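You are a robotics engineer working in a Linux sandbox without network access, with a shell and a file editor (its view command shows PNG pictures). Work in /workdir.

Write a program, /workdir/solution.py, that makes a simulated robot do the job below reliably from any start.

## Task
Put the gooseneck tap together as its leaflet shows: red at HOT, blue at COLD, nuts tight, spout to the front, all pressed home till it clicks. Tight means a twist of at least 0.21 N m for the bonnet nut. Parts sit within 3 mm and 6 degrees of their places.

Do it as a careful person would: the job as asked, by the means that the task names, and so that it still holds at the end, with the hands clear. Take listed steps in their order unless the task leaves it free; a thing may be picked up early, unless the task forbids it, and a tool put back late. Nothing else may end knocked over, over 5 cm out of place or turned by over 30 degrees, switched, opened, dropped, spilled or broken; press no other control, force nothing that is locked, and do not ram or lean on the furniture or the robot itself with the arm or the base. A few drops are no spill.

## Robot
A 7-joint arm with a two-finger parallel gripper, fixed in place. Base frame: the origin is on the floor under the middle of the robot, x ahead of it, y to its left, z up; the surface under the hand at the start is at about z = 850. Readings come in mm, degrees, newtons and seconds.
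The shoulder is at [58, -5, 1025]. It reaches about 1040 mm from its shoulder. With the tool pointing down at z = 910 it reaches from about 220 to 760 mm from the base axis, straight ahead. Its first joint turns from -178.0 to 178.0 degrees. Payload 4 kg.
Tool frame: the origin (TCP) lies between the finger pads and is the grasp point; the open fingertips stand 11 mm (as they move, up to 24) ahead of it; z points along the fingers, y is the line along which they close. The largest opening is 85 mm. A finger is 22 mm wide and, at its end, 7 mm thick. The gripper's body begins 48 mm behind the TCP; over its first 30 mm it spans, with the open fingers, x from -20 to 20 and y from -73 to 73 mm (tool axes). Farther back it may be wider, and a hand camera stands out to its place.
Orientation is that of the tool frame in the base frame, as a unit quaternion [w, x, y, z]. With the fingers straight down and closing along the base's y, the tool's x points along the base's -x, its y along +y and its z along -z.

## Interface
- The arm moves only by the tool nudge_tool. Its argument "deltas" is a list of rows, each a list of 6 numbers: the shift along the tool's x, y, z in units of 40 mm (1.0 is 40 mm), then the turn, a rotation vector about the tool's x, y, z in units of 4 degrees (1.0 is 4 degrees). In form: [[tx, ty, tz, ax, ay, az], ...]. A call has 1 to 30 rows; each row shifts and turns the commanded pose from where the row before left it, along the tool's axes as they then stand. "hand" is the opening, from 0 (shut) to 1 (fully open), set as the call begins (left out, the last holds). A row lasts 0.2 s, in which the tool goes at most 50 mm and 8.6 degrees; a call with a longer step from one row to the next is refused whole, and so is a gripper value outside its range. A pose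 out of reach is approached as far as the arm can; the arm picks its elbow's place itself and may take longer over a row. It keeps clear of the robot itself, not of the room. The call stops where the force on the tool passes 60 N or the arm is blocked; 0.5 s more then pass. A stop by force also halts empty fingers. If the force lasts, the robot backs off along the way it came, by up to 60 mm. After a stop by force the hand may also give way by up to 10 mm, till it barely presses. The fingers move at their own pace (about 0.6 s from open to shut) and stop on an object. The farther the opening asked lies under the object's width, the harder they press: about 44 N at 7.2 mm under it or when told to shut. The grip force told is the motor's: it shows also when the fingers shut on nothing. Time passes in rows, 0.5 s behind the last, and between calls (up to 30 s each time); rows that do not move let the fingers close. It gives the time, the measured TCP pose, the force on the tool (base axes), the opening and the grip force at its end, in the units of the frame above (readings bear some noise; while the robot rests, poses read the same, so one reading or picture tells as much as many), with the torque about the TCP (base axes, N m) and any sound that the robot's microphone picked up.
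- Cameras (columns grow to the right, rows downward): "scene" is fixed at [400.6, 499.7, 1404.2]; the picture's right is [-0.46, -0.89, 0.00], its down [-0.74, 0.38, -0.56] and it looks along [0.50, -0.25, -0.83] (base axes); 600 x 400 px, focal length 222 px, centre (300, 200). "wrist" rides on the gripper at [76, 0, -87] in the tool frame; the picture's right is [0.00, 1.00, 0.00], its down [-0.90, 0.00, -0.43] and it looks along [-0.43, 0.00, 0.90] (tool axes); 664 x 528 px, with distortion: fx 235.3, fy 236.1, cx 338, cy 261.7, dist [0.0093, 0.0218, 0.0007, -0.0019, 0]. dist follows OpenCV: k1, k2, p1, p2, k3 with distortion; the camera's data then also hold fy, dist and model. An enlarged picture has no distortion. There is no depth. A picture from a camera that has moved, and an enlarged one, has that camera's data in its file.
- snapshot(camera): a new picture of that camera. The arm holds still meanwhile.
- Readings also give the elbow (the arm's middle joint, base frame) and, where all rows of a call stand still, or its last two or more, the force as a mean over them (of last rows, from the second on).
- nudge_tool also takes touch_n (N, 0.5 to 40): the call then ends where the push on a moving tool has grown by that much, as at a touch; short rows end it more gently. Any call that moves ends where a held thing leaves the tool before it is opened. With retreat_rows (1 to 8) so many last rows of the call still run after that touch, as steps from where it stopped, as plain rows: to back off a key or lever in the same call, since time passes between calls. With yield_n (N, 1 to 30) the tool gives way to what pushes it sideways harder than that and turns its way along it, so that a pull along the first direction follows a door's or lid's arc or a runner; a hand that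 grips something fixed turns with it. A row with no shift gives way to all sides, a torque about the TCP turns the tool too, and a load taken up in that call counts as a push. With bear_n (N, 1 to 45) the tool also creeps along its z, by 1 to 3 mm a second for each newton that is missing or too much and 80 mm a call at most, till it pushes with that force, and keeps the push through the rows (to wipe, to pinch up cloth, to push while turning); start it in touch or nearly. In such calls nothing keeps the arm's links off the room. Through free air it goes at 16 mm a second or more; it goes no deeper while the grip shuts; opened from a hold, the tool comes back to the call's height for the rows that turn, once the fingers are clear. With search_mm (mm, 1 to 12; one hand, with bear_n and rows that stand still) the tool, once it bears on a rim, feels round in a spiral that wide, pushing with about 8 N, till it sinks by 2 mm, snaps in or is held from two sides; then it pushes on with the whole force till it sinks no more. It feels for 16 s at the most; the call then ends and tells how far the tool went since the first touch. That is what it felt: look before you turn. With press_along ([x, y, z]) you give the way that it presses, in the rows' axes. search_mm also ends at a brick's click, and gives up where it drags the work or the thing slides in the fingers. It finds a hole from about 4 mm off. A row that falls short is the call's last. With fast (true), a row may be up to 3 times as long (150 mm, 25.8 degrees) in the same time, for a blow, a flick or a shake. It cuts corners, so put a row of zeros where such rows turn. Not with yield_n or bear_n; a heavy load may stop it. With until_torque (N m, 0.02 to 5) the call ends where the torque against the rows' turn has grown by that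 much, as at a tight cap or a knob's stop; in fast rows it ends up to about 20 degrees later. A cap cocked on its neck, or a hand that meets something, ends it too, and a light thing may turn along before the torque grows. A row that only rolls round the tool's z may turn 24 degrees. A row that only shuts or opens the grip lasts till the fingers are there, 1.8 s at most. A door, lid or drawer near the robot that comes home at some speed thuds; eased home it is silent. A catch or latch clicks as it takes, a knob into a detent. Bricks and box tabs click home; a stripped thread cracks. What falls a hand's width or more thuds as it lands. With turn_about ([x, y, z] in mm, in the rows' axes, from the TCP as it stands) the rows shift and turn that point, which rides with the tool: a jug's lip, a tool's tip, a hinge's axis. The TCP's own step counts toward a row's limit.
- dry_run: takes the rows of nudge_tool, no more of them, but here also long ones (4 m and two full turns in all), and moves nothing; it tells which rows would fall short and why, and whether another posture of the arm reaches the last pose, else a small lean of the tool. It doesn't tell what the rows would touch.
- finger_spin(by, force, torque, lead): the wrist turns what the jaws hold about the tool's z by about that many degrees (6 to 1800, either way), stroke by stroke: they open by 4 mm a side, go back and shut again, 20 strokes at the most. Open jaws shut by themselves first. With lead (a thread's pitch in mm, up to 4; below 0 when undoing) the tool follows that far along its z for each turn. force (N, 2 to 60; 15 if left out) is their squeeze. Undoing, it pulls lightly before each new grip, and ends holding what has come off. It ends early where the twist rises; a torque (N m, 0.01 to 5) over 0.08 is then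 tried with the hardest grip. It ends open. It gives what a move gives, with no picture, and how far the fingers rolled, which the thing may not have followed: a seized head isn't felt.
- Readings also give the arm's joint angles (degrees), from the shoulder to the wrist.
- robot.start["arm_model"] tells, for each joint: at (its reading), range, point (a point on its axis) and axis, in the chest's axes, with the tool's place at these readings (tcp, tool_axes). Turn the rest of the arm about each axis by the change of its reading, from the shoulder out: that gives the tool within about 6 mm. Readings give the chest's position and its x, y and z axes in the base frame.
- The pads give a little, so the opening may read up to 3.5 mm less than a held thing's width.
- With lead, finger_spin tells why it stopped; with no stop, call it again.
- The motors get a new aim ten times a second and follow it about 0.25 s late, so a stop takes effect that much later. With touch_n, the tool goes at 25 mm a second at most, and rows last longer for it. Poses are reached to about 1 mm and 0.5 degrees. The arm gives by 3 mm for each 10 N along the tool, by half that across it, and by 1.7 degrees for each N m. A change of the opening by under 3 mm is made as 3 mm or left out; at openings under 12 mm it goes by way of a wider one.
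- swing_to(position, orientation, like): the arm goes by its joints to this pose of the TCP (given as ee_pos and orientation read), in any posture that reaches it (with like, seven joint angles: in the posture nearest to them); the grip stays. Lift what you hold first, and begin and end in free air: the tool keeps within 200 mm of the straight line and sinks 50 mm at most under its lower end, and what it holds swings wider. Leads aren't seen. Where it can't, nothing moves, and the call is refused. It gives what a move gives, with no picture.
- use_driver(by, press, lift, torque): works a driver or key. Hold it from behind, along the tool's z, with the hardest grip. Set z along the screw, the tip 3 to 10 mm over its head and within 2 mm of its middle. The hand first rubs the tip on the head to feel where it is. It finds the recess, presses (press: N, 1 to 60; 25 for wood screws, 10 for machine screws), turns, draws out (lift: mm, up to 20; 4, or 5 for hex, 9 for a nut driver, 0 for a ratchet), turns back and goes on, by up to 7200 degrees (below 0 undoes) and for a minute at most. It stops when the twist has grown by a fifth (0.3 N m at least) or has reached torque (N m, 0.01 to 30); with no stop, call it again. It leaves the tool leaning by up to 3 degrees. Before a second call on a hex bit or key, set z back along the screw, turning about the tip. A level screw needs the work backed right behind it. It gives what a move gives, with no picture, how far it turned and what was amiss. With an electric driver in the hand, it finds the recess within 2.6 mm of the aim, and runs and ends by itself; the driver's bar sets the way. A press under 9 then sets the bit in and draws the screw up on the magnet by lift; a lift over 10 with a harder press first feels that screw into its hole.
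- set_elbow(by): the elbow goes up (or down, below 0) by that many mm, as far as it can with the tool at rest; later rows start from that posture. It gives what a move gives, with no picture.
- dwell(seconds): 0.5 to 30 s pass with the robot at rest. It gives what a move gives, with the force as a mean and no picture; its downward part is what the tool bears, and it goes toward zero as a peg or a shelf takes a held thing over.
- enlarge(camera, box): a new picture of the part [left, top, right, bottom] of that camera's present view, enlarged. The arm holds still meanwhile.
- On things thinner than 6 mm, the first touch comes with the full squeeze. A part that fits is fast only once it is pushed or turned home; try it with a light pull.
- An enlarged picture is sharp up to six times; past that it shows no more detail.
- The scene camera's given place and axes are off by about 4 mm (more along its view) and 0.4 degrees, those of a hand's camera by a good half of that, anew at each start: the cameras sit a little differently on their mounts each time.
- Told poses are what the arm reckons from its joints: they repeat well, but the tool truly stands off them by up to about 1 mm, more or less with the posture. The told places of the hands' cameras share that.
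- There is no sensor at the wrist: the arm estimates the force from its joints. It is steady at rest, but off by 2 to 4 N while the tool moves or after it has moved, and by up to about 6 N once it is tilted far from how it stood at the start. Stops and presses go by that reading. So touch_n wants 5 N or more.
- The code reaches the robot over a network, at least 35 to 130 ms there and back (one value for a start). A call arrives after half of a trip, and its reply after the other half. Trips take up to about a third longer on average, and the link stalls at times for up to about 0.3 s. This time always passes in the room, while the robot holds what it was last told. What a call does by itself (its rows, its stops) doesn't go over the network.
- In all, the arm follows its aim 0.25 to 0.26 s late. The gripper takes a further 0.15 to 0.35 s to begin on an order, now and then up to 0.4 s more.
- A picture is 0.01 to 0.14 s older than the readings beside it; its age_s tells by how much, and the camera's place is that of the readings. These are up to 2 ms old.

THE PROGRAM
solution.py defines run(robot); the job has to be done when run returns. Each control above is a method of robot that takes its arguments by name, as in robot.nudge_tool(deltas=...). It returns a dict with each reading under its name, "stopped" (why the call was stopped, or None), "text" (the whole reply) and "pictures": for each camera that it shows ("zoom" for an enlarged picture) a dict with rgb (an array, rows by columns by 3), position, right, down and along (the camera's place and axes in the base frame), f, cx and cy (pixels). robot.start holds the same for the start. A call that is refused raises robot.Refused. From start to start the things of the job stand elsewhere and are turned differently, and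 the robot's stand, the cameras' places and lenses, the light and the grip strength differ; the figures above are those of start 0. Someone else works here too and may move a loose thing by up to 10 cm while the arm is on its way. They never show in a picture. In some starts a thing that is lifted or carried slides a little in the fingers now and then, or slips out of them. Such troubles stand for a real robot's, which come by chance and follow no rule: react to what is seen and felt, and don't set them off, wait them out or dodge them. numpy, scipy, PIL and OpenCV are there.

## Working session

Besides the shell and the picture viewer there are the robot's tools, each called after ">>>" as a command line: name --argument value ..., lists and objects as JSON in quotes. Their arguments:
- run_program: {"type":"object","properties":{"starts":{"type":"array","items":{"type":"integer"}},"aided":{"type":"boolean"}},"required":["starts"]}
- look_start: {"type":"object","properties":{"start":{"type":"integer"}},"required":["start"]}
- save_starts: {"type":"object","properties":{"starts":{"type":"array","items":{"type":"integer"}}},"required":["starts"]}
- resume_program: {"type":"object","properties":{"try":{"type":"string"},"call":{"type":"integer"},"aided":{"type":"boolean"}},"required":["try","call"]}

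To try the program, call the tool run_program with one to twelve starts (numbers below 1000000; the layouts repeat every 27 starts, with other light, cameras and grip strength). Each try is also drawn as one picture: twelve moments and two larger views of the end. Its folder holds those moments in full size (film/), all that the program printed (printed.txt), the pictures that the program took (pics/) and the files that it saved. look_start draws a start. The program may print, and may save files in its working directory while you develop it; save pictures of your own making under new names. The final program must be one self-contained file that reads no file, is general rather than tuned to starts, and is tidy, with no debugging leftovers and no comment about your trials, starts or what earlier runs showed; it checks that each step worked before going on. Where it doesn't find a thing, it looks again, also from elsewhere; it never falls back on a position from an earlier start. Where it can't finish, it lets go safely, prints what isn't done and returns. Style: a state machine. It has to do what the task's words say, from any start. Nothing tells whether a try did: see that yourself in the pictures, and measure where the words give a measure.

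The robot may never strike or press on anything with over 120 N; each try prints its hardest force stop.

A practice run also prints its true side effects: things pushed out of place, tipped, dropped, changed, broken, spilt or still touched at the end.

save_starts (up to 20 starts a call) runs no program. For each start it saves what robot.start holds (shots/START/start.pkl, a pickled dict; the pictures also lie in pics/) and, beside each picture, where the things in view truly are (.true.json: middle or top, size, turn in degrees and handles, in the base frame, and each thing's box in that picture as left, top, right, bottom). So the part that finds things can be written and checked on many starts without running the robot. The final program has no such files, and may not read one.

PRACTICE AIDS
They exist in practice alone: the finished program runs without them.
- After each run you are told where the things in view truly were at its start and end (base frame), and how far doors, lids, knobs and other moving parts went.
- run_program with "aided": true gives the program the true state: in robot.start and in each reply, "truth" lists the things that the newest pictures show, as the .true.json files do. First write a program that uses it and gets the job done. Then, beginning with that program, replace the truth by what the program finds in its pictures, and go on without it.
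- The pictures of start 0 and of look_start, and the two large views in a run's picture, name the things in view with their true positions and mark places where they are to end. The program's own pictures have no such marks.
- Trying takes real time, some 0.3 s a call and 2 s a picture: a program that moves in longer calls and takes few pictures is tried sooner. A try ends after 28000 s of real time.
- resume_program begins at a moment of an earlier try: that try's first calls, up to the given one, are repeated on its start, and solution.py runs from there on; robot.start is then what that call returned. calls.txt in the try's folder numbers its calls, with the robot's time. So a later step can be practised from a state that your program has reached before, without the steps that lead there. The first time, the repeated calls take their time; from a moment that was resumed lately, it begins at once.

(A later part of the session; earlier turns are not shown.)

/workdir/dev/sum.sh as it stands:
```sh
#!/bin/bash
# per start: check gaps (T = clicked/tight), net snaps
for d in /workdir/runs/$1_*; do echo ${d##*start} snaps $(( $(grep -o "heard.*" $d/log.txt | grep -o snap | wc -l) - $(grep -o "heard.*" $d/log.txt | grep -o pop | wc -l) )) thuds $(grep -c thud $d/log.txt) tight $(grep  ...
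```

>>> run_program --starts '[65,66,67,68,69,70,71,72,73,74,75,76]'

```text
start 65: the program ran to its end; ended at 934 s after 383 calls; force stops 0; side effects: none; picture: runs/030_start65/film.png
truly, at the start (base frame, mm): tap body middle [529.0, 3.0, 885.0], turned -5.0 degrees; hot cartridge middle [437.0, 270.0, 886.0], turned 75.0 degrees; bell cover middle [460.0, 395.0, 877.0], turned 108.0 degrees; cold cartridge middle [490.0, 236.0, 886.0], turned 41.0 degrees; bell cover middle [601.0, 434.0, 877.0], turned 115.0 degrees; drain pull rod middle [512.0, 421.0, 894.0], turned -91.0 degrees; bonnet nut middle [549.0, 275.0, 862.0], turned -91.0 degrees; cross handle middle [555.0, -317.0, 867.0], turned -117.0 degrees; hot button middle [545.0, -204.0, 862.0], turned -66.0 degrees; bonnet nut middle [549.0, 366.0, 862.0], turned 8.0 degrees; cross handle middle [469.0, -228.0, 867.0], turned -53.0 degrees; cold button middle [615.0, -352.0, 862.0], turned 82.0 degrees; gooseneck spout middle [634.0, -260.0, 924.0], turned -8.0 degrees; tap parts tray middle [551.0, 350.0, 864.0], turned -91.0 degrees
truly, at the end (base frame, mm): tap body middle [529.0, 3.0, 885.0], turned -5.0 degrees; bell cover middle [478.0, 8.0, 914.0], turned 67.0 degrees; bell cover middle [580.0, -1.0, 914.0], turned 107.0 degrees; drain pull rod middle [530.0, 24.0, 931.0], turned -95.0 degrees; cross handle middle [580.0, -2.0, 952.0], turned -6.0 degrees; hot button middle [478.0, 8.0, 966.0], turned -72.0 degrees; cross handle middle [478.0, 8.0, 952.0], turned -96.0 degrees; cold button middle [580.0, -2.0, 966.0], turned 112.0 degrees; gooseneck spout middle [526.0, -29.0, 962.0], turned -5.0 degrees; gooseneck tap leaflet middle [815.0, 40.0, 983.0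], turned -90.0 degrees; tap parts tray middle [551.0, 350.0, 864.0], turned -91.0 degrees
truly, parts that move: saturday lid of the weekly pill box turns from 0 (shut) to 120 (open) degrees: -0 at the start, -0 to -0 on the way, -0 at the end; friday lid of the weekly pill box turns from 0 (shut) to 120 (open) degrees: -0 at the start, -0 to -0 on the way, -0 at the end
The tap is put together.

start 66: the program ran to its end; ended at 1104 s after 492 calls; force stops 0; side effects: none; picture: runs/030_start66/film.png
truly, at the start (base frame, mm): tap body middle [550.0, 78.0, 885.0], turned 61.0 degrees; hot cartridge middle [389.0, 41.0, 881.0], turned -80.0 degrees; bell cover middle [591.0, 287.0, 877.0], turned 23.0 degrees; cold cartridge middle [394.0, 268.0, 886.0], turned -169.0 degrees; bell cover middle [579.0, 388.0, 877.0], turned -152.0 degrees; drain pull rod middle [459.0, 417.0, 894.0], turned -92.0 degrees; bonnet nut middle [494.0, 283.0, 862.0], turned -132.0 degrees; cross handle middle [414.0, -278.0, 867.0], turned 15.0 degrees; hot button middle [496.0, -175.0, 862.0], turned -62.0 degrees; bonnet nut middle [488.0, 353.0, 862.0], turned -138.0 degrees; cross handle middle [486.0, -399.0, 867.0], turned 160.0 degrees; cold button middle [393.0, -388.0, 862.0], turned -143.0 degrees; gooseneck spout middle [584.0, -276.0, 924.0], turned 0.0 degrees; tap parts tray middle [495.0, 345.0, 864.0], turned -92.0 degrees
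truly, at the end (base frame, mm): tap body middle [551.0, 77.0, 885.0], turned 62.0 degrees; bell cover middle [528.0, 33.0, 914.0], turned 49.0 degrees; bell cover middle [576.0, 122.0, 914.0], turned -145.0 degrees; drain pull rod middle [533.0, 85.0, 931.0], turned -99.0 degrees; cross handle middle [527.0, 32.0, 952.0], turned 61.0 degrees; hot button middle [527.0, 32.0, 966.0], turned -51.0 degrees; cross handle middle [576.0, 122.0, 952.0], turned -118.0 degrees; cold button middle [575.0, 122.0, 966.0], turned -81.0 degrees; gooseneck spout middle [580.0, 62.0, 962.0], turned 62.0 degrees; gooseneck tap leaflet middle [770.0, 42.0, 983.0], turned -89.0 degrees; tap parts tray middle [495.0, 345.0, 864.0], turned -92.0 degrees
truly, parts that move: saturday lid of the weekly pill box turns from 0 (shut) to 120 (open) degrees: -0 at the start, -0 to -0 on the way, -0 at the end; friday lid of the weekly pill box turns from 0 (shut) to 120 (open) degrees: -0 at the start, -0 to -0 on the way, -0 at the end; uv sanitizer start button slides from 0 (shut) to 3 (open) mm: -0 at the start, -0 to -0 on the way, -0 at the end
!! SETBACK INSERT spout the arm was stopped on its way
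!! SETBACK PICK spout the spout is not where it was
!! SETBACK PICK cross handle the cross handle is not where it was
The tap is put together.

start 67: the program ran to its end; ended at 918 s after 378 calls; force stops 0; side effects: none; picture: runs/030_start67/film.png
truly, at the start (base frame, mm): tap body middle [507.0, 109.0, 885.0], turned -101.0 degrees; hot cartridge middle [338.0, 63.0, 881.0], turned -142.0 degrees; bell cover middle [533.0, 321.0, 877.0], turned -89.0 degrees; cold cartridge middle [317.0, 127.0, 881.0], turned -107.0 degrees; bell cover middle [519.0, 453.0, 877.0], turned -176.0 degrees; drain pull rod middle [413.0, 463.0, 894.0], turned -89.0 degrees; bonnet nut middle [465.0, 316.0, 862.0], turned -73.0 degrees; cross handle middle [399.0, -282.0, 867.0], turned -18.0 degrees; hot button middle [448.0, -209.0, 862.0], turned -58.0 degrees; bonnet nut middle [454.0, 389.0, 862.0], turned -89.0 degrees; cross handle middle [355.0, -163.0, 867.0], turned -2.0 degrees; cold button middle [488.0, -279.0, 862.0], turned -148.0 degrees; gooseneck spout middle [533.0, -177.0, 924.0], turned 0.0 degrees; tap trim tray middle [455.0, -192.0, 863.0], turned -90.0 degrees; gooseneck tap leaflet middle [715.0, 90.0, 983.0], turned -90.0 degrees
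truly, at the end (base frame, mm): tap body middle [507.0, 109.0, 885.0], turned -101.0 degrees; bell cover middle [517.0, 160.0, 914.0], turned -28.0 degrees; bell cover middle [497.0, 59.0, 914.0], turned -151.0 degrees; drain pull rod middle [527.0, 106.0, 931.0], turned -83.0 degrees; cross handle middle [497.0, 59.0, 952.0], turned -11.0 degrees; hot button middle [516.0, 159.0, 966.0], turned -87.0 degrees; cross handle middle [516.0, 159.0, 952.0], turned 79.0 degrees; cold button middle [497.0, 59.0, 966.0], turned -123.0 degrees; gooseneck spout middle [475.0, 116.0, 962.0], turned -101.0 degrees; gooseneck tap leaflet middle [715.0, 90.0, 983.0], turned -90.0 degrees; tap parts tray middle [454.0, 394.0, 864.0], turned -89.0 degrees
truly, parts that move: saturday lid of the weekly pill box turns from 0 (shut) to 120 (open) degrees: -0 at the start, -0 to -0 on the way, -0 at the end; friday lid of the weekly pill box turns from 0 (shut) to 120 (open) degrees: -0 at the start, -0 to -0 on the way, -0 at the end; uv sanitizer start button slides from 0 (shut) to 3 (open) mm: -0 at the start, -0 to -0 on the way, -0 at the end
The tap is put together.

start 68: the program ran to its end; ended at 1029 s after 441 calls; force stops 0; side effects: none; picture: runs/030_start68/film.png
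truly, at the start (base frame, mm): tap body middle [508.0, 143.0, 885.0], turned 81.0 degrees; hot cartridge middle [385.0, 158.0, 881.0], turned -48.0 degrees; bell cover middle [592.0, 396.0, 877.0], turned 175.0 degrees; cold cartridge middle [396.0, 226.0, 881.0], turned 82.0 degrees; bell cover middle [561.0, 462.0, 877.0], turned 102.0 degrees; drain pull rod middle [463.0, 509.0, 894.0], turned -89.0 degrees; bonnet nut middle [504.0, 364.0, 862.0], turned -89.0 degrees; cross handle middle [526.0, -19.0, 863.0], turned -169.0 degrees; hot button middle [598.0, -10.0, 859.0], turned -2.0 degrees; bonnet nut middle [503.0, 409.0, 862.0], turned -90.0 degrees; cross handle middle [439.0, -55.0, 867.0], turned -40.0 degrees; cold button middle [545.0, -219.0, 862.0], turned -5.0 degrees; gooseneck spout middle [578.0, -144.0, 924.0], turned 0.0 degrees; tap trim tray middle [500.0, -160.0, 863.0], turned -90.0 degrees
truly, at the end (base frame, mm): tap body middle [508.0, 143.0, 885.0], turned 81.0 degrees; bell cover middle [500.0, 92.0, 914.0], turned -176.0 degrees; bell cover middle [517.0, 193.0, 914.0], turned 110.0 degrees; drain pull rod middle [488.0, 147.0, 931.0], turned -81.0 degrees; cross handle middle [516.0, 193.0, 952.0], turned -100.0 degrees; hot button middle [500.0, 93.0, 966.0], turned 121.0 degrees; cross handle middle [500.0, 93.0, 952.0], turned 81.0 degrees; cold button middle [516.0, 193.0, 966.0], turned 3.0 degrees; gooseneck spout middle [540.0, 137.0, 962.0], turned 80.0 degrees; gooseneck tap leaflet middle [759.0, 183.0, 983.0], turned -91.0 degrees; tap parts tray middle [503.0, 439.0, 864.0], turned -89.0 degrees; tap trim tray middle [500.0, -160.0, 863.0], turned -90.0 degrees
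truly, parts that move: saturday lid of the weekly pill box turns from 0 (shut) to 120 (open) degrees: -0 at the start, -0 to -0 on the way, -0 at the end; friday lid of the weekly pill box turns from 0 (shut) to 120 (open) degrees: -0 at the start, -0 to -0 on the way, -0 at the end
!! SETBACK PICK bonnet nut the bonnet nut is not where it was
The tap is put together.

start 69: the program ran to its end; ended at 950 s after 398 calls; force stops 0; side effects: none; picture: runs/030_start69/film.png
truly, at the start (base frame, mm): tap body middle [480.0, 162.0, 885.0], turned 17.0 degrees; hot cartridge middle [444.0, 272.0, 881.0], turned -15.0 degrees; bell cover middle [562.0, 353.0, 877.0], turned -166.0 degrees; cold cartridge middle [389.0, 435.0, 886.0], turned 96.0 degrees; bell cover middle [415.0, 541.0, 877.0], turned 59.0 degrees; drain pull rod middle [469.0, 524.0, 894.0], turned -96.0 degrees; bonnet nut middle [486.0, 387.0, 862.0], turned 147.0 degrees; cross handle middle [558.0, -83.0, 867.0], turned 131.0 degrees; hot button middle [400.0, -22.0, 857.0], turned -47.0 degrees; bonnet nut middle [499.0, 445.0, 862.0], turned -96.0 degrees; cross handle middle [494.0, -237.0, 867.0], turned -96.0 degrees; cold button middle [447.0, -58.0, 866.0], turned 124.0 degrees; gooseneck spout middle [577.0, -186.0, 924.0], turned -6.0 degrees; tap trim tray middle [498.0, -193.0, 863.0], turned -96.0 degrees
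truly, at the end (base frame, mm): tap body middle [479.0, 161.0, 885.0], turned 16.0 degrees; bell cover middle [430.0, 147.0, 914.0], turned -164.0 degrees; bell cover middle [528.0, 176.0, 914.0], turned 58.0 degrees; drain pull rod middle [473.0, 180.0, 931.0], turned -91.0 degrees; cross handle middle [528.0, 175.0, 952.0], turned -163.0 degrees; hot button middle [430.0, 147.0, 966.0], turned -85.0 degrees; cross handle middle [430.0, 147.0, 952.0], turned 16.0 degrees; cold button middle [528.0, 175.0, 966.0], turned 177.0 degrees; gooseneck spout middle [489.0, 130.0, 962.0], turned 17.0 degrees; tap parts tray middle [500.0, 450.0, 864.0], turned -96.0 degrees; gooseneck tap leaflet middle [760.0, 159.0, 983.0], turned -90.0 degrees
truly, parts that move: saturday lid of the weekly pill box turns from 0 (shut) to 120 (open) degrees: -0 at the start, -0 to -0 on the way, -0 at the end; friday lid of the weekly pill box turns from 0 (shut) to 120 (open) degrees: -0 at the start, -0 to -0 on the way, -0 at the end; uv sanitizer start button slides from 0 (shut) to 3 (open) mm: -0 at the start, -0 to -0 on the way, -0 at the end
!! SETBACK PICK bell cover the bell cover is not where it was
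The tap is put together.

start 70: the program ran to its end; ended at 898 s after 392 calls; force stops 0; side effects: none; picture: runs/030_start70/film.png
truly, at the start (base frame, mm): tap body middle [567.0, 64.0, 885.0], turned 102.0 degrees; hot cartridge middle [406.0, 193.0, 881.0], turned 60.0 degrees; bell cover middle [578.0, 315.0, 877.0], turned -90.0 degrees; cold cartridge middle [393.0, 352.0, 886.0], turned 112.0 degrees; bell cover middle [512.0, 458.0, 877.0], turned 30.0 degrees; drain pull rod middle [461.0, 460.0, 894.0], turned -90.0 degrees; bonnet nut middle [495.0, 326.0, 862.0], turned 134.0 degrees; cross handle middle [428.0, -165.0, 867.0], turned -33.0 degrees; hot button middle [616.0, -164.0, 862.0], turned -170.0 degrees; bonnet nut middle [500.0, 385.0, 862.0], turned -90.0 degrees; cross handle middle [475.0, -299.0, 867.0], turned -21.0 degrees; cold button middle [585.0, -273.0, 862.0], turned 54.0 degrees; gooseneck spout middle [578.0, -194.0, 924.0], turned 0.0 degrees; tap parts tray middle [500.0, 390.0, 864.0], turned -90.0 degrees
truly, at the end (base frame, mm): tap body middle [567.0, 64.0, 885.0], turned 102.0 degrees; bell cover middle [578.0, 14.0, 914.0], turned -115.0 degrees; bell cover middle [556.0, 115.0, 914.0], turned 24.0 degrees; drain pull rod middle [547.0, 60.0, 931.0], turned -96.0 degrees; cross handle middle [578.0, 14.0, 952.0], turned -78.0 degrees; hot button middle [578.0, 14.0, 966.0], turned -157.0 degrees; cross handle middle [556.0, 114.0, 952.0], turned -168.0 degrees; cold button middle [556.0, 114.0, 966.0], turned 31.0 degrees; gooseneck spout middle [599.0, 71.0, 962.0], turned 103.0 degrees; gooseneck tap leaflet middle [765.0, 90.0, 983.0], turned -90.0 degrees; tap parts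 tray middle [500.0, 390.0, 864.0], turned -90.0 degrees
truly, parts that move: saturday lid of the weekly pill box turns from 0 (shut) to 120 (open) degrees: -0 at the start, -0 to -0 on the way, -0 at the end; friday lid of the weekly pill box turns from 0 (shut) to 120 (open) degrees: -0 at the start, -0 to -0 on the way, -0 at the end; uv sanitizer lid turns from 0 (shut) to 105 (open) degrees: -0 at the start, -0 to -0 on the way, -0 at the end
!! SETBACK PICK cross handle the cross handle is not where it was
The tap is put together.

start 71: the program ran to its end; ended at 1021 s after 418 calls; force stops 0; side effects: none; picture: runs/030_start71/film.png
truly, at the start (base frame, mm): tap body middle [460.0, 35.0, 885.0], turned -163.0 degrees; hot cartridge middle [336.0, 182.0, 881.0], turned 155.0 degrees; bell cover middle [522.0, 448.0, 877.0], turned 45.0 degrees; cold cartridge middle [385.0, 146.0, 881.0], turned -63.0 degrees; bell cover middle [375.0, 438.0, 877.0], turned 36.0 degrees; drain pull rod middle [434.0, 423.0, 894.0], turned -94.0 degrees; bonnet nut middle [468.0, 294.0, 862.0], turned 29.0 degrees; cross handle middle [456.0, -355.0, 867.0], turned 33.0 degrees; hot button middle [326.0, -175.0, 866.0], turned 137.0 degrees; bonnet nut middle [460.0, 379.0, 862.0], turned 92.0 degrees; cross handle middle [401.0, -258.0, 867.0], turned -96.0 degrees; cold button middle [525.0, -141.0, 862.0], turned -113.0 degrees; gooseneck spout middle [528.0, -244.0, 924.0], turned 0.0 degrees; tap trim tray middle [450.0, -260.0, 863.0], turned -90.0 degrees; gooseneck tap leaflet middle [715.0, 40.0, 983.0], turned -90.0 degrees; gold ring middle [642.0, -425.0, 857.0], turned 90.0 degrees
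truly, at the end (base frame, mm): tap body middle [459.0, 35.0, 885.0], turned -164.0 degrees; bell cover middle [410.0, 21.0, 914.0], turned 44.0 degrees; bell cover middle [509.0, 49.0, 914.0], turned 35.0 degrees; drain pull rod middle [463.0, 15.0, 931.0], turned -92.0 degrees; cross handle middle [410.0, 21.0, 952.0], turned 16.0 degrees; hot button middle [508.0, 50.0, 966.0], turned 171.0 degrees; cross handle middle [508.0, 50.0, 952.0], turned -165.0 degrees; cold button middle [410.0, 21.0, 966.0], turned -96.0 degrees; gooseneck spout middle [450.0, 66.0, 962.0], turned -163.0 degrees; gooseneck tap leaflet middle [715.0, 40.0, 983.0], turned -90.0 degrees; tap trim tray middle [450.0, -260.0, 863.0], turned -90.0 degrees
truly, parts that move: saturday lid of the weekly pill box turns from 0 (shut) to 120 (open) degrees: -0 at the start, -0 to -0 on the way, -0 at the end; friday lid of the weekly pill box turns from 0 (shut) to 120 (open) degrees: -0 at the start, -0 to -0 on the way, -0 at the end; thursday lid of the weekly pill box turns from 0 (shut) to 120 (open) degrees: -0 at the start, -0 to -0 on the way, -0 at the end
!! SETBACK PICK bell cover the bell cover is not where it was
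The tap is put together.

start 72: the program ran to its end; ended at 1114 s after 481 calls; force stops 0; side effects: none; picture: runs/030_start72/film.png
truly, at the start (base frame, mm): tap body middle [525.0, 102.0, 885.0], turned 6.0 degrees; hot cartridge middle [497.0, 400.0, 886.0], turned 145.0 degrees; bell cover middle [648.0, 287.0, 877.0], turned -49.0 degrees; cold cartridge middle [406.0, 384.0, 881.0], turned -11.0 degrees; bell cover middle [612.0, 477.0, 877.0], turned -80.0 degrees; drain pull rod middle [511.0, 460.0, 894.0], turned -90.0 degrees; bonnet nut middle [550.0, 315.0, 862.0], turned -90.0 degrees; cross handle middle [476.0, -129.0, 867.0], turned -88.0 degrees; bonnet nut middle [550.0, 385.0, 862.0], turned -90.0 degrees; cross handle middle [511.0, -250.0, 867.0], turned -85.0 degrees; cold button middle [469.0, -38.0, 857.0], turned 72.0 degrees; gooseneck spout middle [629.0, -182.0, 924.0], turned 2.0 degrees; tap trim tray middle [551.0, -201.0, 863.0], turned -88.0 degrees; gooseneck tap leaflet middle [815.0, 90.0, 983.0], turned -90.0 degrees
truly, at the end (base frame, mm): tap body middle [525.0, 102.0, 885.0], turned 6.0 degrees; bell cover middle [474.0, 97.0, 914.0], turned -41.0 degrees; bell cover middle [577.0, 108.0, 914.0], turned -47.0 degrees; drain pull rod middle [523.0, 124.0, 931.0], turned -83.0 degrees; cross handle middle [475.0, 97.0, 952.0], turned -84.0 degrees; hot button middle [475.0, 97.0, 966.0], turned -158.0 degrees; cross handle middle [576.0, 108.0, 952.0], turned 6.0 degrees; cold button middle [576.0, 108.0, 966.0], turned 37.0 degrees; gooseneck spout middle [529.0, 70.0, 962.0], turned 6.0 degrees; gooseneck tap leaflet middle [815.0, 90.0, 983.0], turned -90.0 degrees; tap parts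 tray middle [550.0, 390.0, 864.0], turned -90.0 degrees
truly, parts that move: saturday lid of the weekly pill box turns from 0 (shut) to 120 (open) degrees: -0 at the start, -0 to -0 on the way, -0 at the end; friday lid of the weekly pill box turns from 0 (shut) to 120 (open) degrees: -0 at the start, -0 to -0 on the way, -0 at the end; thursday lid of the weekly pill box turns from 0 (shut) to 120 (open) degrees: -0 at the start, -0 to -0 on the way, -0 at the end; uv sanitizer start button slides from 0 (shut) to 3 (open) mm: -0 at the start, -0 to -0 on the way, -0 at the end
!! SETBACK INSERT bell cover the arm was stopped on its way
!! SETBACK INSERT cold button there is no way to the place
!! SETBACK INSERT cold button there is no way to the place
!! SETBACK PICK cold button the cold button has slipped out
The tap is put together.

start 73: the program ran to its end; ended at 1322 s after 546 calls; force stops 0; side effects: none; picture: runs/030_start73/film.png
truly, at the start (base frame, mm): tap body middle [630.0, 64.0, 885.0], turned -85.0 degrees; hot cartridge middle [546.0, 234.0, 881.0], turned -134.0 degrees; bell cover middle [604.0, 459.0, 877.0], turned 91.0 degrees; cold cartridge middle [542.0, 184.0, 881.0], turned -97.0 degrees; bell cover middle [695.0, 343.0, 877.0], turned 1.0 degrees; drain pull rod middle [561.0, 460.0, 894.0], turned -90.0 degrees; bonnet nut middle [586.0, 303.0, 862.0], turned -101.0 degrees; cross handle middle [492.0, -118.0, 867.0], turned -28.0 degrees; hot button middle [632.0, -272.0, 862.0], turned 77.0 degrees; bonnet nut middle [603.0, 357.0, 862.0], turned 23.0 degrees; cross handle middle [571.0, -291.0, 867.0], turned 179.0 degrees; cold button middle [571.0, -106.0, 862.0], turned -22.0 degrees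; gooseneck spout middle [680.0, -181.0, 924.0], turned 5.0 degrees; tap parts tray middle [600.0, 390.0, 864.0], turned -90.0 degrees
truly, at the end (base frame, mm): tap body middle [630.0, 64.0, 885.0], turned -85.0 degrees; bell cover middle [625.0, 116.0, 914.0], turned 131.0 degrees; bell cover middle [634.0, 14.0, 914.0], turned 41.0 degrees; drain pull rod middle [652.0, 66.0, 931.0], turned -96.0 degrees; cross handle middle [626.0, 115.0, 952.0], turned 94.0 degrees; hot button middle [625.0, 115.0, 966.0], turned 143.0 degrees; cross handle middle [634.0, 14.0, 952.0], turned -175.0 degrees; cold button middle [634.0, 14.0, 966.0], turned -65.0 degrees; gooseneck spout middle [598.0, 58.0, 962.0], turned -78.0 degrees; gooseneck tap leaflet middle [865.0, 90.0, 983.0], turned -90.0 degrees; tap parts tray middle [600.0, 390.0, 864.0], turned -90.0 degrees
truly, parts that move: saturday lid of the weekly pill box turns from 0 (shut) to 120 (open) degrees: -0 at the start, -0 to -0 on the way, -0 at the end; friday lid of the weekly pill box turns from 0 (shut) to 120 (open) degrees: -0 at the start, -0 to -0 on the way, -0 at the end
!! SETBACK INSERT bonnet nut the arm was stopped on its way
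!! SETBACK INSERT bonnet nut the arm was stopped on its way
!! SETBACK INSERT spout the part is not to be seen in the hand
!! SETBACK INSERT spout the part is not to be seen in the hand
!! SETBACK INSERT spout the part is not to be seen in the hand
!! SETBACK INSERT spout the part has slid off its seat
!! SETBACK SET_DOWN hot button the arm was stopped on its way
The tap is put together.

start 74: the program ran to its end; ended at 1079 s after 460 calls; force stops 0; side effects: none; picture: runs/030_start74/film.png
truly, at the start (base frame, mm): tap body middle [508.0, 162.0, 885.0], turned -66.0 degrees; hot cartridge middle [389.0, 325.0, 881.0], turned 146.0 degrees; bell cover middle [596.0, 493.0, 877.0], turned 3.0 degrees; cold cartridge middle [379.0, 165.0, 881.0], turned 53.0 degrees; bell cover middle [574.0, 569.0, 877.0], turned -146.0 degrees; drain pull rod middle [461.0, 560.0, 894.0], turned -90.0 degrees; bonnet nut middle [499.0, 388.0, 862.0], turned -73.0 degrees; cross handle middle [590.0, 2.0, 867.0], turned -96.0 degrees; hot button middle [489.0, -155.0, 862.0], turned -158.0 degrees; bonnet nut middle [500.0, 485.0, 862.0], turned -90.0 degrees; cross handle middle [448.0, -226.0, 867.0], turned 163.0 degrees; cold button middle [360.0, -89.0, 859.0], turned -87.0 degrees; gooseneck spout middle [581.0, -95.0, 924.0], turned 4.0 degrees; tap trim tray middle [504.0, -116.0, 863.0], turned -86.0 degrees
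truly, at the end (base frame, mm): tap body middle [508.0, 162.0, 885.0], turned -66.0 degrees; bell cover middle [487.0, 209.0, 914.0], turned 37.0 degrees; bell cover middle [530.0, 115.0, 914.0], turned 149.0 degrees; drain pull rod middle [527.0, 170.0, 931.0], turned -85.0 degrees; cross handle middle [529.0, 115.0, 952.0], turned -66.0 degrees; hot button middle [487.0, 208.0, 966.0], turned 172.0 degrees; cross handle middle [487.0, 208.0, 952.0], turned 24.0 degrees; cold button middle [529.0, 115.0, 966.0], turned -106.0 degrees; gooseneck spout middle [479.0, 148.0, 962.0], turned -66.0 degrees; gooseneck tap leaflet middle [765.0, 190.0, 983.0], turned -90.0 degrees; tap parts tray middle [500.0, 490.0, 864.0], turned -90.0 degrees
truly, parts that move: saturday lid of the weekly pill box turns from 0 (shut) to 120 (open) degrees: -0 at the start, -0 to -0 on the way, -0 at the end; uv sanitizer start button slides from 0 (shut) to 3 (open) mm: -0 at the start, -0 to -0 on the way, -0 at the end; friday lid of the weekly pill box turns from 0 (shut) to 120 (open) degrees: -0 at the start, -0 to -0 on the way, -0 at the end
!! SETBACK PICK bell cover the bell cover is not where it was
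!! SETBACK INSERT bell cover the arm was stopped on its way
The tap is put together.

start 75: the program ran to its end; ended at 903 s after 376 calls; force stops 0; side effects: none; picture: runs/030_start75/film.png
truly, at the start (base frame, mm): tap body middle [438.0, 169.0, 885.0], turned 126.0 degrees; hot cartridge middle [351.0, 306.0, 881.0], turned 78.0 degrees; bell cover middle [528.0, 415.0, 877.0], turned -90.0 degrees; cold cartridge middle [309.0, 465.0, 881.0], turned -20.0 degrees; bell cover middle [543.0, 522.0, 877.0], turned -121.0 degrees; drain pull rod middle [411.0, 560.0, 894.0], turned -90.0 degrees; bonnet nut middle [431.0, 411.0, 862.0], turned 95.0 degrees; cross handle middle [397.0, -29.0, 867.0], turned -72.0 degrees; hot button middle [392.0, -232.0, 862.0], turned -148.0 degrees; bonnet nut middle [450.0, 485.0, 862.0], turned -90.0 degrees; cross handle middle [413.0, -171.0, 867.0], turned 13.0 degrees; cold button middle [390.0, -103.0, 862.0], turned 106.0 degrees; gooseneck spout middle [533.0, -108.0, 924.0], turned -2.0 degrees; tap trim tray middle [454.0, -120.0, 863.0], turned -92.0 degrees; gooseneck tap leaflet middle [715.0, 190.0, 983.0], turned -90.0 degrees; gold ring middle [642.0, -275.0, 857.0], turned 90.0 degrees
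truly, at the end (base frame, mm): tap body middle [438.0, 169.0, 885.0], turned 126.0 degrees; bell cover middle [468.0, 128.0, 914.0], turned -91.0 degrees; bell cover middle [408.0, 211.0, 914.0], turned -103.0 degrees; drain pull rod middle [421.0, 159.0, 931.0], turned -92.0 degrees; cross handle middle [468.0, 128.0, 952.0], turned -54.0 degrees; hot button middle [468.0, 128.0, 966.0], turned -165.0 degrees; cross handle middle [408.0, 211.0, 952.0], turned -54.0 degrees; cold button middle [408.0, 211.0, 966.0], turned 160.0 degrees; gooseneck spout middle [464.0, 188.0, 962.0], turned 125.0 degrees; tap trim tray middle [454.0, -121.0, 863.0], turned -92.0 degrees; gooseneck tap leaflet middle [715.0, 190.0, 983.0], turned -90.0 degrees
truly, parts that move: saturday lid of the weekly pill box turns from 0 (shut) to 120 (open) degrees: -0 at the start, -0 to -0 on the way, -0 at the end; friday lid of the weekly pill box turns from 0 (shut) to 120 (open) degrees: -0 at the start, -0 to -0 on the way, -0 at the end
The tap is put together.

start 76: the program ran to its end; ended at 1071 s after 477 calls; force stops 0; side effects: none; picture: runs/030_start76/film.png
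truly, at the start (base frame, mm): tap body middle [504.0, 100.0, 885.0], turned 81.0 degrees; hot cartridge middle [387.0, 342.0, 886.0], turned 134.0 degrees; bell cover middle [518.0, 378.0, 877.0], turned 159.0 degrees; cold cartridge middle [365.0, 176.0, 881.0], turned 81.0 degrees; bell cover middle [408.0, 493.0, 877.0], turned -100.0 degrees; drain pull rod middle [461.0, 460.0, 894.0], turned -90.0 degrees; bonnet nut middle [500.0, 315.0, 862.0], turned -90.0 degrees; cross handle middle [448.0, -311.0, 867.0], turned 13.0 degrees; hot button middle [523.0, -254.0, 862.0], turned 56.0 degrees; bonnet nut middle [509.0, 437.0, 862.0], turned 91.0 degrees; cross handle middle [397.0, -207.0, 867.0], turned 13.0 degrees; cold button middle [619.0, -60.0, 859.0], turned -3.0 degrees; gooseneck spout middle [578.0, -194.0, 924.0], turned 0.0 degrees; tap trim tray middle [500.0, -210.0, 863.0], turned -90.0 degrees; gooseneck tap leaflet middle [765.0, 90.0, 983.0], turned -90.0 degrees
truly, at the end (base frame, mm): tap body middle [504.0, 100.0, 885.0], turned 80.0 degrees; bell cover middle [512.0, 150.0, 914.0], turned 168.0 degrees; bell cover middle [495.0, 50.0, 914.0], turned -56.0 degrees; drain pull rod middle [484.0, 103.0, 931.0], turned -82.0 degrees; cross handle middle [512.0, 150.0, 952.0], turned -9.0 degrees; hot button middle [495.0, 50.0, 966.0], turned 29.0 degrees; cross handle middle [495.0, 50.0, 952.0], turned 81.0 degrees; cold button middle [512.0, 150.0, 966.0], turned 147.0 degrees; gooseneck spout middle [536.0, 94.0, 962.0], turned 80.0 degrees; gooseneck tap leaflet middle [765.0, 90.0, 983.0], turned -90.0 degrees; tap parts tray middle [500.0, 390.0, 864.0], turned -90.0 degrees
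truly, parts that move: saturday lid of the weekly pill box turns from 0 (shut) to 120 (open) degrees: -0 at the start, -0 to -0 on the way, -0 at the end; friday lid of the weekly pill box turns from 0 (shut) to 120 (open) degrees: -0 at the start, -0 to -0 on the way, -0 at the end; uv sanitizer start button slides from 0 (shut) to 3 (open) mm: -0 at the start, -0 to -0 on the way, -0 at the end
The tap is put together.
```

```bash
cd /workdir; dev/sum.sh 030; awk '/#### step 7 /,/#### step 8 /' runs/030_start73/log.txt | cut -c1-260 | sed -E 's/ q=\[[^]]*\]//; s/ M=\[[^]]*\]//' | head -130
```

```text
65 snaps 5 thuds 0 tight 0.53 0.5 gaps -0.4 0.2 -0.4 -0.2 -0.1 0.1 0.5 0.3T 0.3T 1.1 0.6T -0.0T 0.2T
66 snaps 5 thuds 1 tight 0.64 0.69 gaps -0.0 -0.4 0.0 -0.2 -0.4 -0.1 0.1 -0.1T 1.5 0.3T -0.1T 0.1T 0.5T
67 snaps 5 thuds 0 tight 0.62 0.51 gaps 0.1 0.1 -0.2 -0.3 -0.2 -0.0 0.7 -0.2T -0.1T -0.0T 0.4T 0.3T
68 snaps 5 thuds 0 tight 0.63 0.6 gaps 0.6 0.5 0.4 0.0 0.3 0.2 0.6 0.4T 1.7 0.5T 0.3T 0.4T 0.6T
69 snaps 5 thuds 0 tight 0.46 0.63 gaps -0.1 0.4 -0.2 -0.0 0.2 -0.4 0.5 -0.1T 0.5T 0.0T 0.3T -0.0T
70 snaps 5 thuds 0 tight 0.51 0.48 gaps 1.0 0.1 0.5 -0.1 0.1 0. 0.9 0.1T 0.6T 0.7T 0.7T 0.1T
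71 snaps 5 thuds 0 tight 0.47 0.58 gaps 0.7 -0.0 0.2 0.5 0.0 0.4 0.8 0.2T 0.9T 1.4 0.6T 0.3T 0.1T
72 snaps 5 thuds 1 tight 0.54 0.51 gaps 0.2 0.6 0.1 -0.0 0.2 0.4 0.7 -0.0T 0.6T 2.0 0.9T 0.5T 0.7T
73 snaps 5 thuds 2 tight 0.46 0.62 gaps 0.1 0.0 0.4 -0.1 -0.2 -0.5 0.3 12.5 0.6T 0.0T 0.3T 0.4T 0.0T
74 snaps 5 thuds 1 tight 0.57 0.57 gaps 0.3 0.5 -0.2 0.1 -0.3 0.1 0.7 0.T 0.3T -0.1T 0.0T 0.4T
75 snaps 5 thuds 0 tight 0.7 0.59 gaps 0.6 1.2 -0.2 0.4 0.0 -0.1 0.0 -0.0T -0.4T 0.0T 0.3T 0.2T
76 snaps 5 thuds 0 tight 0.64 0.47 gaps 0.2 3.2 3.1 3.6 -0.3 0.2 -0.3 0.1 -0.4 0.4 -0.4T 0.3T -0.1T 0.5T -0.0T
[266 2014s] #### step 7 after call 266
[266 2014s] == LOCATE spout
[267 2019s] . nudge_ {deltas: 10} p=[603. -180.3 1044.] yaw=-120 tilt=0.3 F=[-1.6 -0.8 -0.7] w=21.3/0.1 
[268 2020s] . picture [678. -180. 924.] 90 from [639. -118. 1128.]
[269 2022s] . nudge_ {deltas: 11} p=[640.2 -244.4 1044.1] yaw=-180 tilt=0.4 F=[-1.1 -0.4 -0.4] w=21.7/0.0 
[270 2023s] . picture [678. -180. 924.] 90 from [713. -244. 1128.]
[270 2024s] confirm spout 0.78 [679. -180.8 922.6] 4.9 2.3 | truth off [-1. 0.2 -1.4] yaw 5.0 tilt 2
[270 2024s] == PICK spout
[271 2025s] . nudge_ {deltas: 2, hand: 0.33} p=[640.2 -244.4 1044.3] yaw=-181 tilt=0.4 F=[-1.5 -1.5 -0.2] w=28.3/0.0 
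[272 2029s] . nudge_ {deltas: 20} p=[676.4 -150. 1012.8] yaw=-85 tilt=2.0 F=[-1.2 -3.4 1.5] w=28.3/0.2 
[272 2029s] plan 24 [0. 0. 102.47] -90 0 27.9 None 2
[273 2031s] . nudge_ {deltas: 5, touch_n: 7} p=[676.8 -150. 1029.9] yaw=-85 tilt=2.4 F=[-1.3 0.4 0.3] w=28.3/0.0 
[274 2032s] . picture [679. -181. 923.] 88 from [671. -82. 1118.]
[274 2032s] still spout 0.82 [0. -0.75 0.] [0.08 -0.56 0.01] -0.25
[275 2036s] . nudge_ {deltas: 20, touch_n: 7} p=[676.7 -150.5 957.8] yaw=-85 tilt=2.4 F=[-2.7 -1.8 2.] w=28.3/0.1 
[276 2039s] . nudge_ {deltas: 2, hand: 0.0} p=[676.7 -150.4 957.9] yaw=-85 tilt=2.4 F=[-2.6 -1.5 2.1] w=14.8/50.7 
[277 2042s] . nudge_ {deltas: 6} p=[676.4 -147.2 959.7] yaw=-85 tilt=0.2 F=[-1.6 -2. 1.7] w=14.8/51.0 
[278 2048s] . nudge_ {deltas: 14} p=[676.6 -146.8 984.3] yaw=-85 tilt=0.2 F=[-1.6 -0.7 -5.7] w=14.8/51.0 
[279 2053s] . nudge_ {deltas: 5} p=[676. -147.1 1042.9] yaw=-85 tilt=0.6 F=[-1.1 1.5 -4.2] w=15.2/50.9 
[279 2053s] == INSERT spout
[280 2070s] . nudge_ {deltas: 29} p=[623.4 63. 1062.2] yaw=-175 tilt=0.6 F=[-5.5 -2.5 0.3] w=15.2/50.3 
[281 2071s] . picture [591. 60. 1028.] 90 from [696. 70. 1146.]
[281 2072s] in hand [(-0.01, ([0., -0., -0.]), ([-0., -0., -0.1])), (-0.08, ([-4.8, 0.1, 2.]), ([0.1, 0.1, 0.5])), (-0.13, ([4., 1.7, 22.]), ([0.5, -8.7, 5.6]))]
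[281 2072s] !! SETBACK INSERT spout the part is not to be seen in the hand
[281 2072s] == RECOVER spout
[282 2078s] . nudge_ {deltas: 2} p=[623.2 62.9 1061.9] yaw=-175 tilt=0.6 F=[-5.3 -2.3 -0.5] w=15.2/50.5 
[283 2081s] . nudge_ {deltas: 2} p=[623.2 62.9 1061.9] yaw=-175 tilt=0.7 F=[-5.3 -2.4 -0.4] w=15.2/50.5 
[283 2081s] == INSERT spout
[284 2084s] . nudge_ {deltas: 3} p=[622.7 63.9 1061.3] yaw=-175 tilt=0.3 F=[-4.4 -2.4 -1.] w=15.2/51.1 
[285 2086s] . picture [590. 61. 1027.] 90 from [695. 71. 1146.]
[285 2086s] in hand [(-0.05, ([-0.1, -0., -0.]), ([0., 0., -0.2])), (-0.11, ([-6.3, 0., 4.2]), ([0., 0.2, 0.5])), (-0.07, ([5.4, 1.4, 19.5]), ([0.8, -6.1, 6.2]))]
[285 2086s] !! SETBACK INSERT spout the part is not to be seen in the hand
[285 2086s] == RECOVER spout
[286 2092s] . nudge_ {deltas: 2} p=[622.9 63.8 1061.3] yaw=-175 tilt=0.3 F=[-4.2 -2.3 -0.9] w=15.2/51.2 
[287 2095s] . nudge_ {deltas: 2} p=[622.8 63.8 1061.3] yaw=-175 tilt=0.3 F=[-4.2 -2.3 -0.9] w=15.2/50.2 
[288 2100s] . nudge_ {deltas: 12} p=[447.2 45.7 1198.8] yaw=-175 tilt=0.3 F=[0.8 -1.1 -1.2] w=14.8/50.9 
[289 2103s] . swing_ {position: [420.0, 60.0, 1200.0]} p=[419.8 59.9 1200.6] yaw=-150 tilt=0.2 F=[-0.9 0.3 -2.9] w=14.8/50.5 
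[289 2103s] == INSERT spout
[290 2109s] . nudge_ {deltas: 13} p=[623.4 64.7 1061.7] yaw=-174 tilt=0.2 F=[-1.2 0.1 0.1] w=14.8/50.7 
[291 2110s] . picture [591. 62. 1028.] 90 from [695. 72. 1147.]
[291 2112s] in hand [(-0.1, ([-0.1, 0.1, 0.]), ([0.1, 0., -0.1])), (-0.13, ([-1.9, 0.1, 4.7]), ([0.1, 0.1, 2.])), (0.05, ([6.4, -0.3, 15.9]), ([0.7, -5., 1.8]))]
[291 2112s] !! SETBACK INSERT spout the part is not to be seen in the hand
[291 2112s] == RECOVER spout
[292 2118s] . nudge_ {deltas: 2} p=[623.3 64.8 1061.6] yaw=-175 tilt=0.3 F=[-0.2 0. 0.8] w=14.8/51.1 
[293 2121s] . nudge_ {deltas: 4} p=[623.5 64.5 1101.8] yaw=-175 tilt=0.4 F=[-0.6 -1.2 -1.5] w=14.8/50.8 
[293 2121s] == INSERT spout
[294 2124s] . nudge_ {deltas: 8} p=[606.3 63.4 1076.8] yaw=-173 tilt=5.4 F=[0.6 0.2 0.4] w=14.8/50.1 
[295 2125s] . picture [591. 61. 1028.] 90 from [670. 72. 1168.]
[295 2126s] in hand [(0.16, ([0.1, 0., 0.]), ([0., -0., -0.2])), (0.2, ([3.4, -0., 3.6]), ([-0., -0., -0.6])), (0.22, ([3.6, -0.1, 9.1]), ([0., 3.2, -0.8]))]
[296 2129s] . nudge_ {deltas: 3} p=[608.9 64. 1086.4] yaw=-174 tilt=2.3 F=[-2.6 -1.5 -0.5] w=14.8/50.9 
[297 2130s] . picture [591. 61. 1028.] 90 from [677. 73. 1173.]
[297 2131s] in hand [(0.37, ([-0., -0., -0.]), ([-0., 0., -0.1])), (0.32, ([-0.3, -0., -0.5]), ([-0., 0., -0.])), (0.22, ([1.4, 0.4, 3.8]), ([-0.2, 5.9, 0.9]))]
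[298 2133s] . picture [628. 64. 915.] 75 from [677. 73. 1174.]
[298 2134s] still tap body 0.6 [0. 0. 0.] [0.24 0.04 0.] 0.1
[299 2136s] . nudge_ {deltas: 2} p=[608.9 64. 1086.5] yaw=-174 tilt=2.3 F=[-2.7 -1.5 -0.5] w=14.8/51.2 
[300 2140s] . nudge_ {deltas: 10, touch_n: 7} p=[609. 63.8 1045.6] yaw=-174 tilt=2.3 F=[-0.1 -0.1 -0.1] w=14.8/50.8 
[301 2141s] . nudge_ {deltas: 2} p=[614.3 64.6 1044.9] yaw=-174 tilt=1.9 F=[-1.5 -0.2 -0.3] w=14.8/50.6 
[301 2141s] at entry [-0.59 -0.68 24.67] 0.2
[302 2143s] . nudge_ {deltas: 2} p=[614.4 63.6 1045.4] yaw=-174 tilt=1.9 F=[-0.7 0. -0.8] w=14.8/50.7 
[303 2147s] . nudge_ {deltas: 12, touch_n: 6} p=[614. 63.7 1037.7] yaw=-174 tilt=1.9 F=[-0.4 0.1 2.6] w=14.8/51.0 stopped in row 6: the force on the tool changed by as much a 
[303 2147s] touch at gap 17.5 [0.28 -1.06 17.47]
[304 2151s] . nudge_ {deltas: 9, touch_n: 6} p=[613.8 63.7 1037.6] yaw=-174 tilt=1.9 F=[-0.2 -0.2 2.] w=14.8/50.5 stopped in row 3: the force on the tool changed by as much a 
[304 2151s] touch at gap 17.4 [0.26 -1.26 17.37]
[305 2207s] . nudge_ {deltas: 4, bear_n: 12, search_mm: 4} p=[613. 69.9 1034.3] yaw=-172 tilt=1.9 F=[-5.3 -3.6 10.4] w=15.2/50.5 ['the tool went since the first touch: [-1.1, 6.0, -3.2]']
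[306 2211s] . nudge_ {deltas: 8, touch_n: 6} p=[613.4 70.2 1034.] yaw=-173 tilt=2.0 F=[-2.8 -1.9 2.1] w=15.2/50.7 stopped in row 3: the force on the tool changed by as much a 
[306 2211s] touch at gap 13.7 [-5.54 -1.62 13.73]
[307 2222s] . nudge_ {deltas: 4, bear_n: 12, search_mm: 4} p=[613.5 71.3 1027.7] yaw=-172 tilt=2.3 F=[-1.6 -0.7 3.5] w=15.2/50.7 stopped in row 4: it sank and bears again, or is held from t ['the tool went since the f
[308 2226s] . nudge_ {deltas: 5, touch_n: 6} p=[613.5 71.1 1027.6] yaw=-172 tilt=2.3 F=[-1.4 -0.7 3.1] w=15.2/51.1 stopped in row 3: the force on the tool changed by as much a 
[308 2226s] touch at gap 7.5 [-6.94 -0.16 7.46]
[309 2231s] . nudge_ {deltas: 4, bear_n: 22.0} p=[613.3 70.8 1027.6] yaw=-172 tilt=2.7 F=[-4.8 -1. 19.6] w=15.2/50.9 
[309 2231s] !! SETBACK INSERT spout the part has slid off its seat
[309 2231s] == RECOVER spout
[310 2234s] . nudge_ {deltas: 2} p=[613.2 70.8 1027.6] yaw=-172 tilt=2.8 F=[-4.6 -1.1 19.4] w=15.2/51.3 
[311 2239s] . nudge_ {deltas: 7} p=[614.1 71.6 1102.6] yaw=-172 tilt=2.3 F=[-2.5 -0.6 0.6] w=15.2/50.8 
[311 2239s] == INSERT spout
[312 2241s] . nudge_ {deltas: 3} p=[609.1 63.4 1087.1] yaw=-174 tilt=2.4 F=[0.1 1. 0.] w=15.2/51.5 
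[313 2241s] . picture [591. 60. 1028.] 90 from [678. 73. 1174.]
[313 2243s] in hand [(0.21, ([0., -0., -0.]), ([-0., -0., 0.])), (0.14, ([-0.4, -0., -2.9]), ([-0.1, 0., -0.1])), (0.04, ([-3., 2.8, -8.9]), ([-1.7, 7.4, 2.]))]
[314 2245s] . picture [629. 64. 915.] 75 from [678. 73. 1174.]
[314 2246s] still tap body 0.59 [0. 0.75 0.] [0.13 0.3 0.] 0.0
[315 2250s] . nudge_ {deltas: 2} p=[609.2 63.4 1087.6] yaw=-174 tilt=2.4 F=[-0.3 0.5 0.] w=15.2/50.7 
[316 2255s] . nudge_ {deltas: 10, touch_n: 7} p=[608.7 63.5 1046.5] yaw=-174 tilt=2.1 F=[-2.6 -2.5 0.5] w=15.2/51.0 
[317 2257s] . nudge_ {deltas: 2} p=[614.2 64.4 1045.] yaw=-174 tilt=2.1 F=[-1.9 -0.8 1.5] w=15.2/50.9 
[317 2257s] at entry [-1.2 -0.14 24.87] 0.4
[318 2258s] . nudge_ {deltas: 2} p=[614.6 63.6 1045.4] yaw=-174 tilt=2.1 F=[-3.4 -1.4 -0.4] w=15.2/51.1 
[319 2263s] . nudge_ {deltas: 12, touch_n: 6} p=[614.7 63.8 1036.9] yaw=-174 tilt=2.1 F=[-1.1 0.3 2.2] w=15.2/50.8 stopped in row 6: the force on the tool changed by as much a 
[319 2263s] touch at gap 16.8 [-0.3 0.29 16.77]
[320 2267s] . nudge_ {deltas: 9, touch_n: 6} p=[614.5 63.8 1036.9] yaw=-174 tilt=2.1 F=[-1.7 0.4 2.2] w=15.2/50.3 stopped in row 4: the force on the tool changed by as much a 
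[320 2267s] touch at gap 16.8 [-0.29 0.09 16.77]
[321 2300s] . nudge_ {deltas: 4, bear_n: 12, search_mm: 4} p=[612.9 66.3 1026.1] yaw=-173 tilt=1.5 F=[-2. -0.2 0.6] w=14.8/50.5 stopped in row 4: it sank and bears again, or is held from t ['the tool went since the firs
[322 2305s] . nudge_ {deltas: 5, touch_n: 6} p=[612.9 66.2 1026.1] yaw=-173 tilt=1.4 F=[-1.6 -0.1 0.6] w=14.8/50.9 stopped in row 4: the force on the tool changed by as much a 
[322 2305s] touch at gap 5.8 [-2.99 -2.83 5.81]
[323 2309s] . nudge_ {deltas: 4, bear_n: 22.0} p=[612.6 65.9 1026.1] yaw=-173 tilt=1.8 F=[-5.5 -0.7 20.2] w=14.8/50.6 
[324 2314s] . nudge_ {deltas: 4, bear_n: 30.0} p=[613.5 65.9 1024.7] yaw=-173 tilt=2.2 F=[-6.8 -1.1 28.7] w=14.8/50.7 
[325 2318s] . nudge_ {deltas: 4, bear_n: 38.0} p=[614.8 65.1 1017.3] yaw=-173 tilt=2.3 F=[-6.2 -1.1 27.6] w=14.8/50.1 
[326 2323s] . nudge_ {deltas: 4, bear_n: 45.0} p=[615.6 64.9 1001.5] yaw=-173 tilt=2.8 F=[-1.7 -3.9 28.9] w=14.8/50.5 
[326 2323s] pressed to gap -18.5 [-0.58 2.53 -18.48] 0
[327 2328s] . nudge_ {deltas: 4, bear_n: 1.5} p=[615.9 65. 1001.5] yaw=-173 tilt=2.5 F=[3.9 -3.2 0.7] w=14.8/50.6 
[328 2333s] . nudge_ {deltas: 2, hand: 0.26} p=[615.9 65. 1001.5] yaw=-173 tilt=2.5 F=[-1.2 -1.8 1.2] w=22.0/0.0 
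[329 2336s] . nudge_ {deltas: 5} p=[614.1 66.2 1050.8] yaw=-173 tilt=1.6 F=[-2.8 -0.9 -0.3] w=22.0/0.2 
[329 2336s] == CHECK spout
[330 2338s] . nudge_ {deltas: 8} p=[611. 7.2 1055.4] yaw=-173 tilt=0.2 F=[-0.2 -0.8 2.7] w=22.0/0.0 
[331 2339s] . picture [629. 64. 935.] 80 from [682. 16. 1140.]
[332 2343s] . nudge_ {deltas: 16} p=[548. 104.7 1055.] yaw=-153 tilt=0.3 F=[-0.4 -0.3 2.4] w=22.0/0.0 
[333 2344s] . picture [629. 64. 935.] 80 from [612. 137. 1139.]
[333 2346s] confirm tap body 0.52 [628.4 64.3 910.4] -85.1 0.0 | truth off [-1.6 0.3 25.4] yaw -85.0 tilt 0
[333 2347s] check again 0.2 [-0.07 -0.39 7.53]
[334 2351s] . nudge_ {deltas: 11} p=[476.5 -19.9 1061.7] yaw=-193 tilt=19.8 F=[-0.9 -0.4 2.2] w=22.0/0.0 
[335 2352s] . picture [629. 64. 935.] 80 from [515. -28. 1166.]
[336 2358s] . nudge_ {deltas: 26} p=[459.7 67.3 1133.6] yaw=-53 tilt=19.9 F=[-1.1 0.4 0.5] w=22.0/0.1 
[337 2359s] . picture [629. 64. 935.] 80 from [402. 144. 1189.]
[337 2422s] check 0.36 [0.07 -1.54 12.5] 6.7 0.4 False False
[337 2422s] == PICK spout
[338 2449s] . nudge_ {deltas: 2, hand: 0.33} p=[459.7 67.2 1133.5] yaw=-53 tilt=19.9 F=[-1. 0.4 0.8] w=27.9/0.0 
[339 2454s] . nudge_ {deltas: 22} p=[614.6 63.8 1066.5] yaw=-176 tilt=6.5 F=[-1.9 1.3 2.5] w=27.9/0.1 
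[339 2454s] plan 11 [0. 0. 102.47] -90 0 27.9 None 7
[340 2455s] . nudge_ {deltas: 4, touch_n: 7} p=[615. 63.8 1078.3] yaw=-176 tilt=6.6 F=[-2.1 -0.2 0.7] w=27.9/0.0 
[341 2456s] . picture [587. 61. 970.] 88 from [677. 69. 1171.]
[341 2456s] still spout 0.44 [0. 0. 0.] [0.15 0.26 -0.] 0.24
[342 2461s] . nudge_ {deltas: 19, touch_n: 7} p=[615.5 63.6 1007.9] yaw=-176 tilt=6.6 F=[-2.6 0.4 1.8] w=27.9/0.0 
[343 2465s] . nudge_ {deltas: 2, hand: 0.0} p=[615.9 63.5 1007.9] yaw=-175 tilt=6.7 F=[-1. -0.1 0.8] w=15.2/50.7 
[344 2476s] . nudge_ {deltas: 12} p=[626.8 63.6 1009.7] yaw=-175 tilt=0.4 F=[-2. 1.8 1.7] w=14.8/50.4 
[345 2486s] . nudge_ {deltas: 15} p=[627.2 62.9 1037.] yaw=-175 tilt=0.0 F=[-0.5 -1.1 -1.] w=14.8/51.2 
[346 2488s] . nudge_ {deltas: 5} p=[626.6 62.7 1081.9] yaw=-175 tilt=0.2 F=[-1.2 0.5 -0.2] w=14.8/50.9 
[346 2488s] == INSERT spout
[347 2490s] . nudge_ {deltas: 3} p=[622.8 64.1 1061.7] yaw=-175 tilt=0.0 F=[-2.8 0.5 1.] w=14.8/50.3 
[348 2491s] . picture [590. 61. 1027.] 90 from [695. 71. 1147.]
[348 2492s] in hand [(0.65, ([0.1, 0.1, 0.1]), ([0.1, 0., -0.2])), (0.58, ([-1., 0.1, 3.]), ([0.1, 0.1, -0.3])), (0.52, ([2.5, 0.4, 1.1]), ([-0.4, 5.2, -3.9]))]
[349 2494s] . picture [628. 64. 915.] 75 from [695. 71. 1147.]
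[349 2495s] still tap body 0.59 [0.75 0. 0.] [0.31 -0. -0.] 0.07
```

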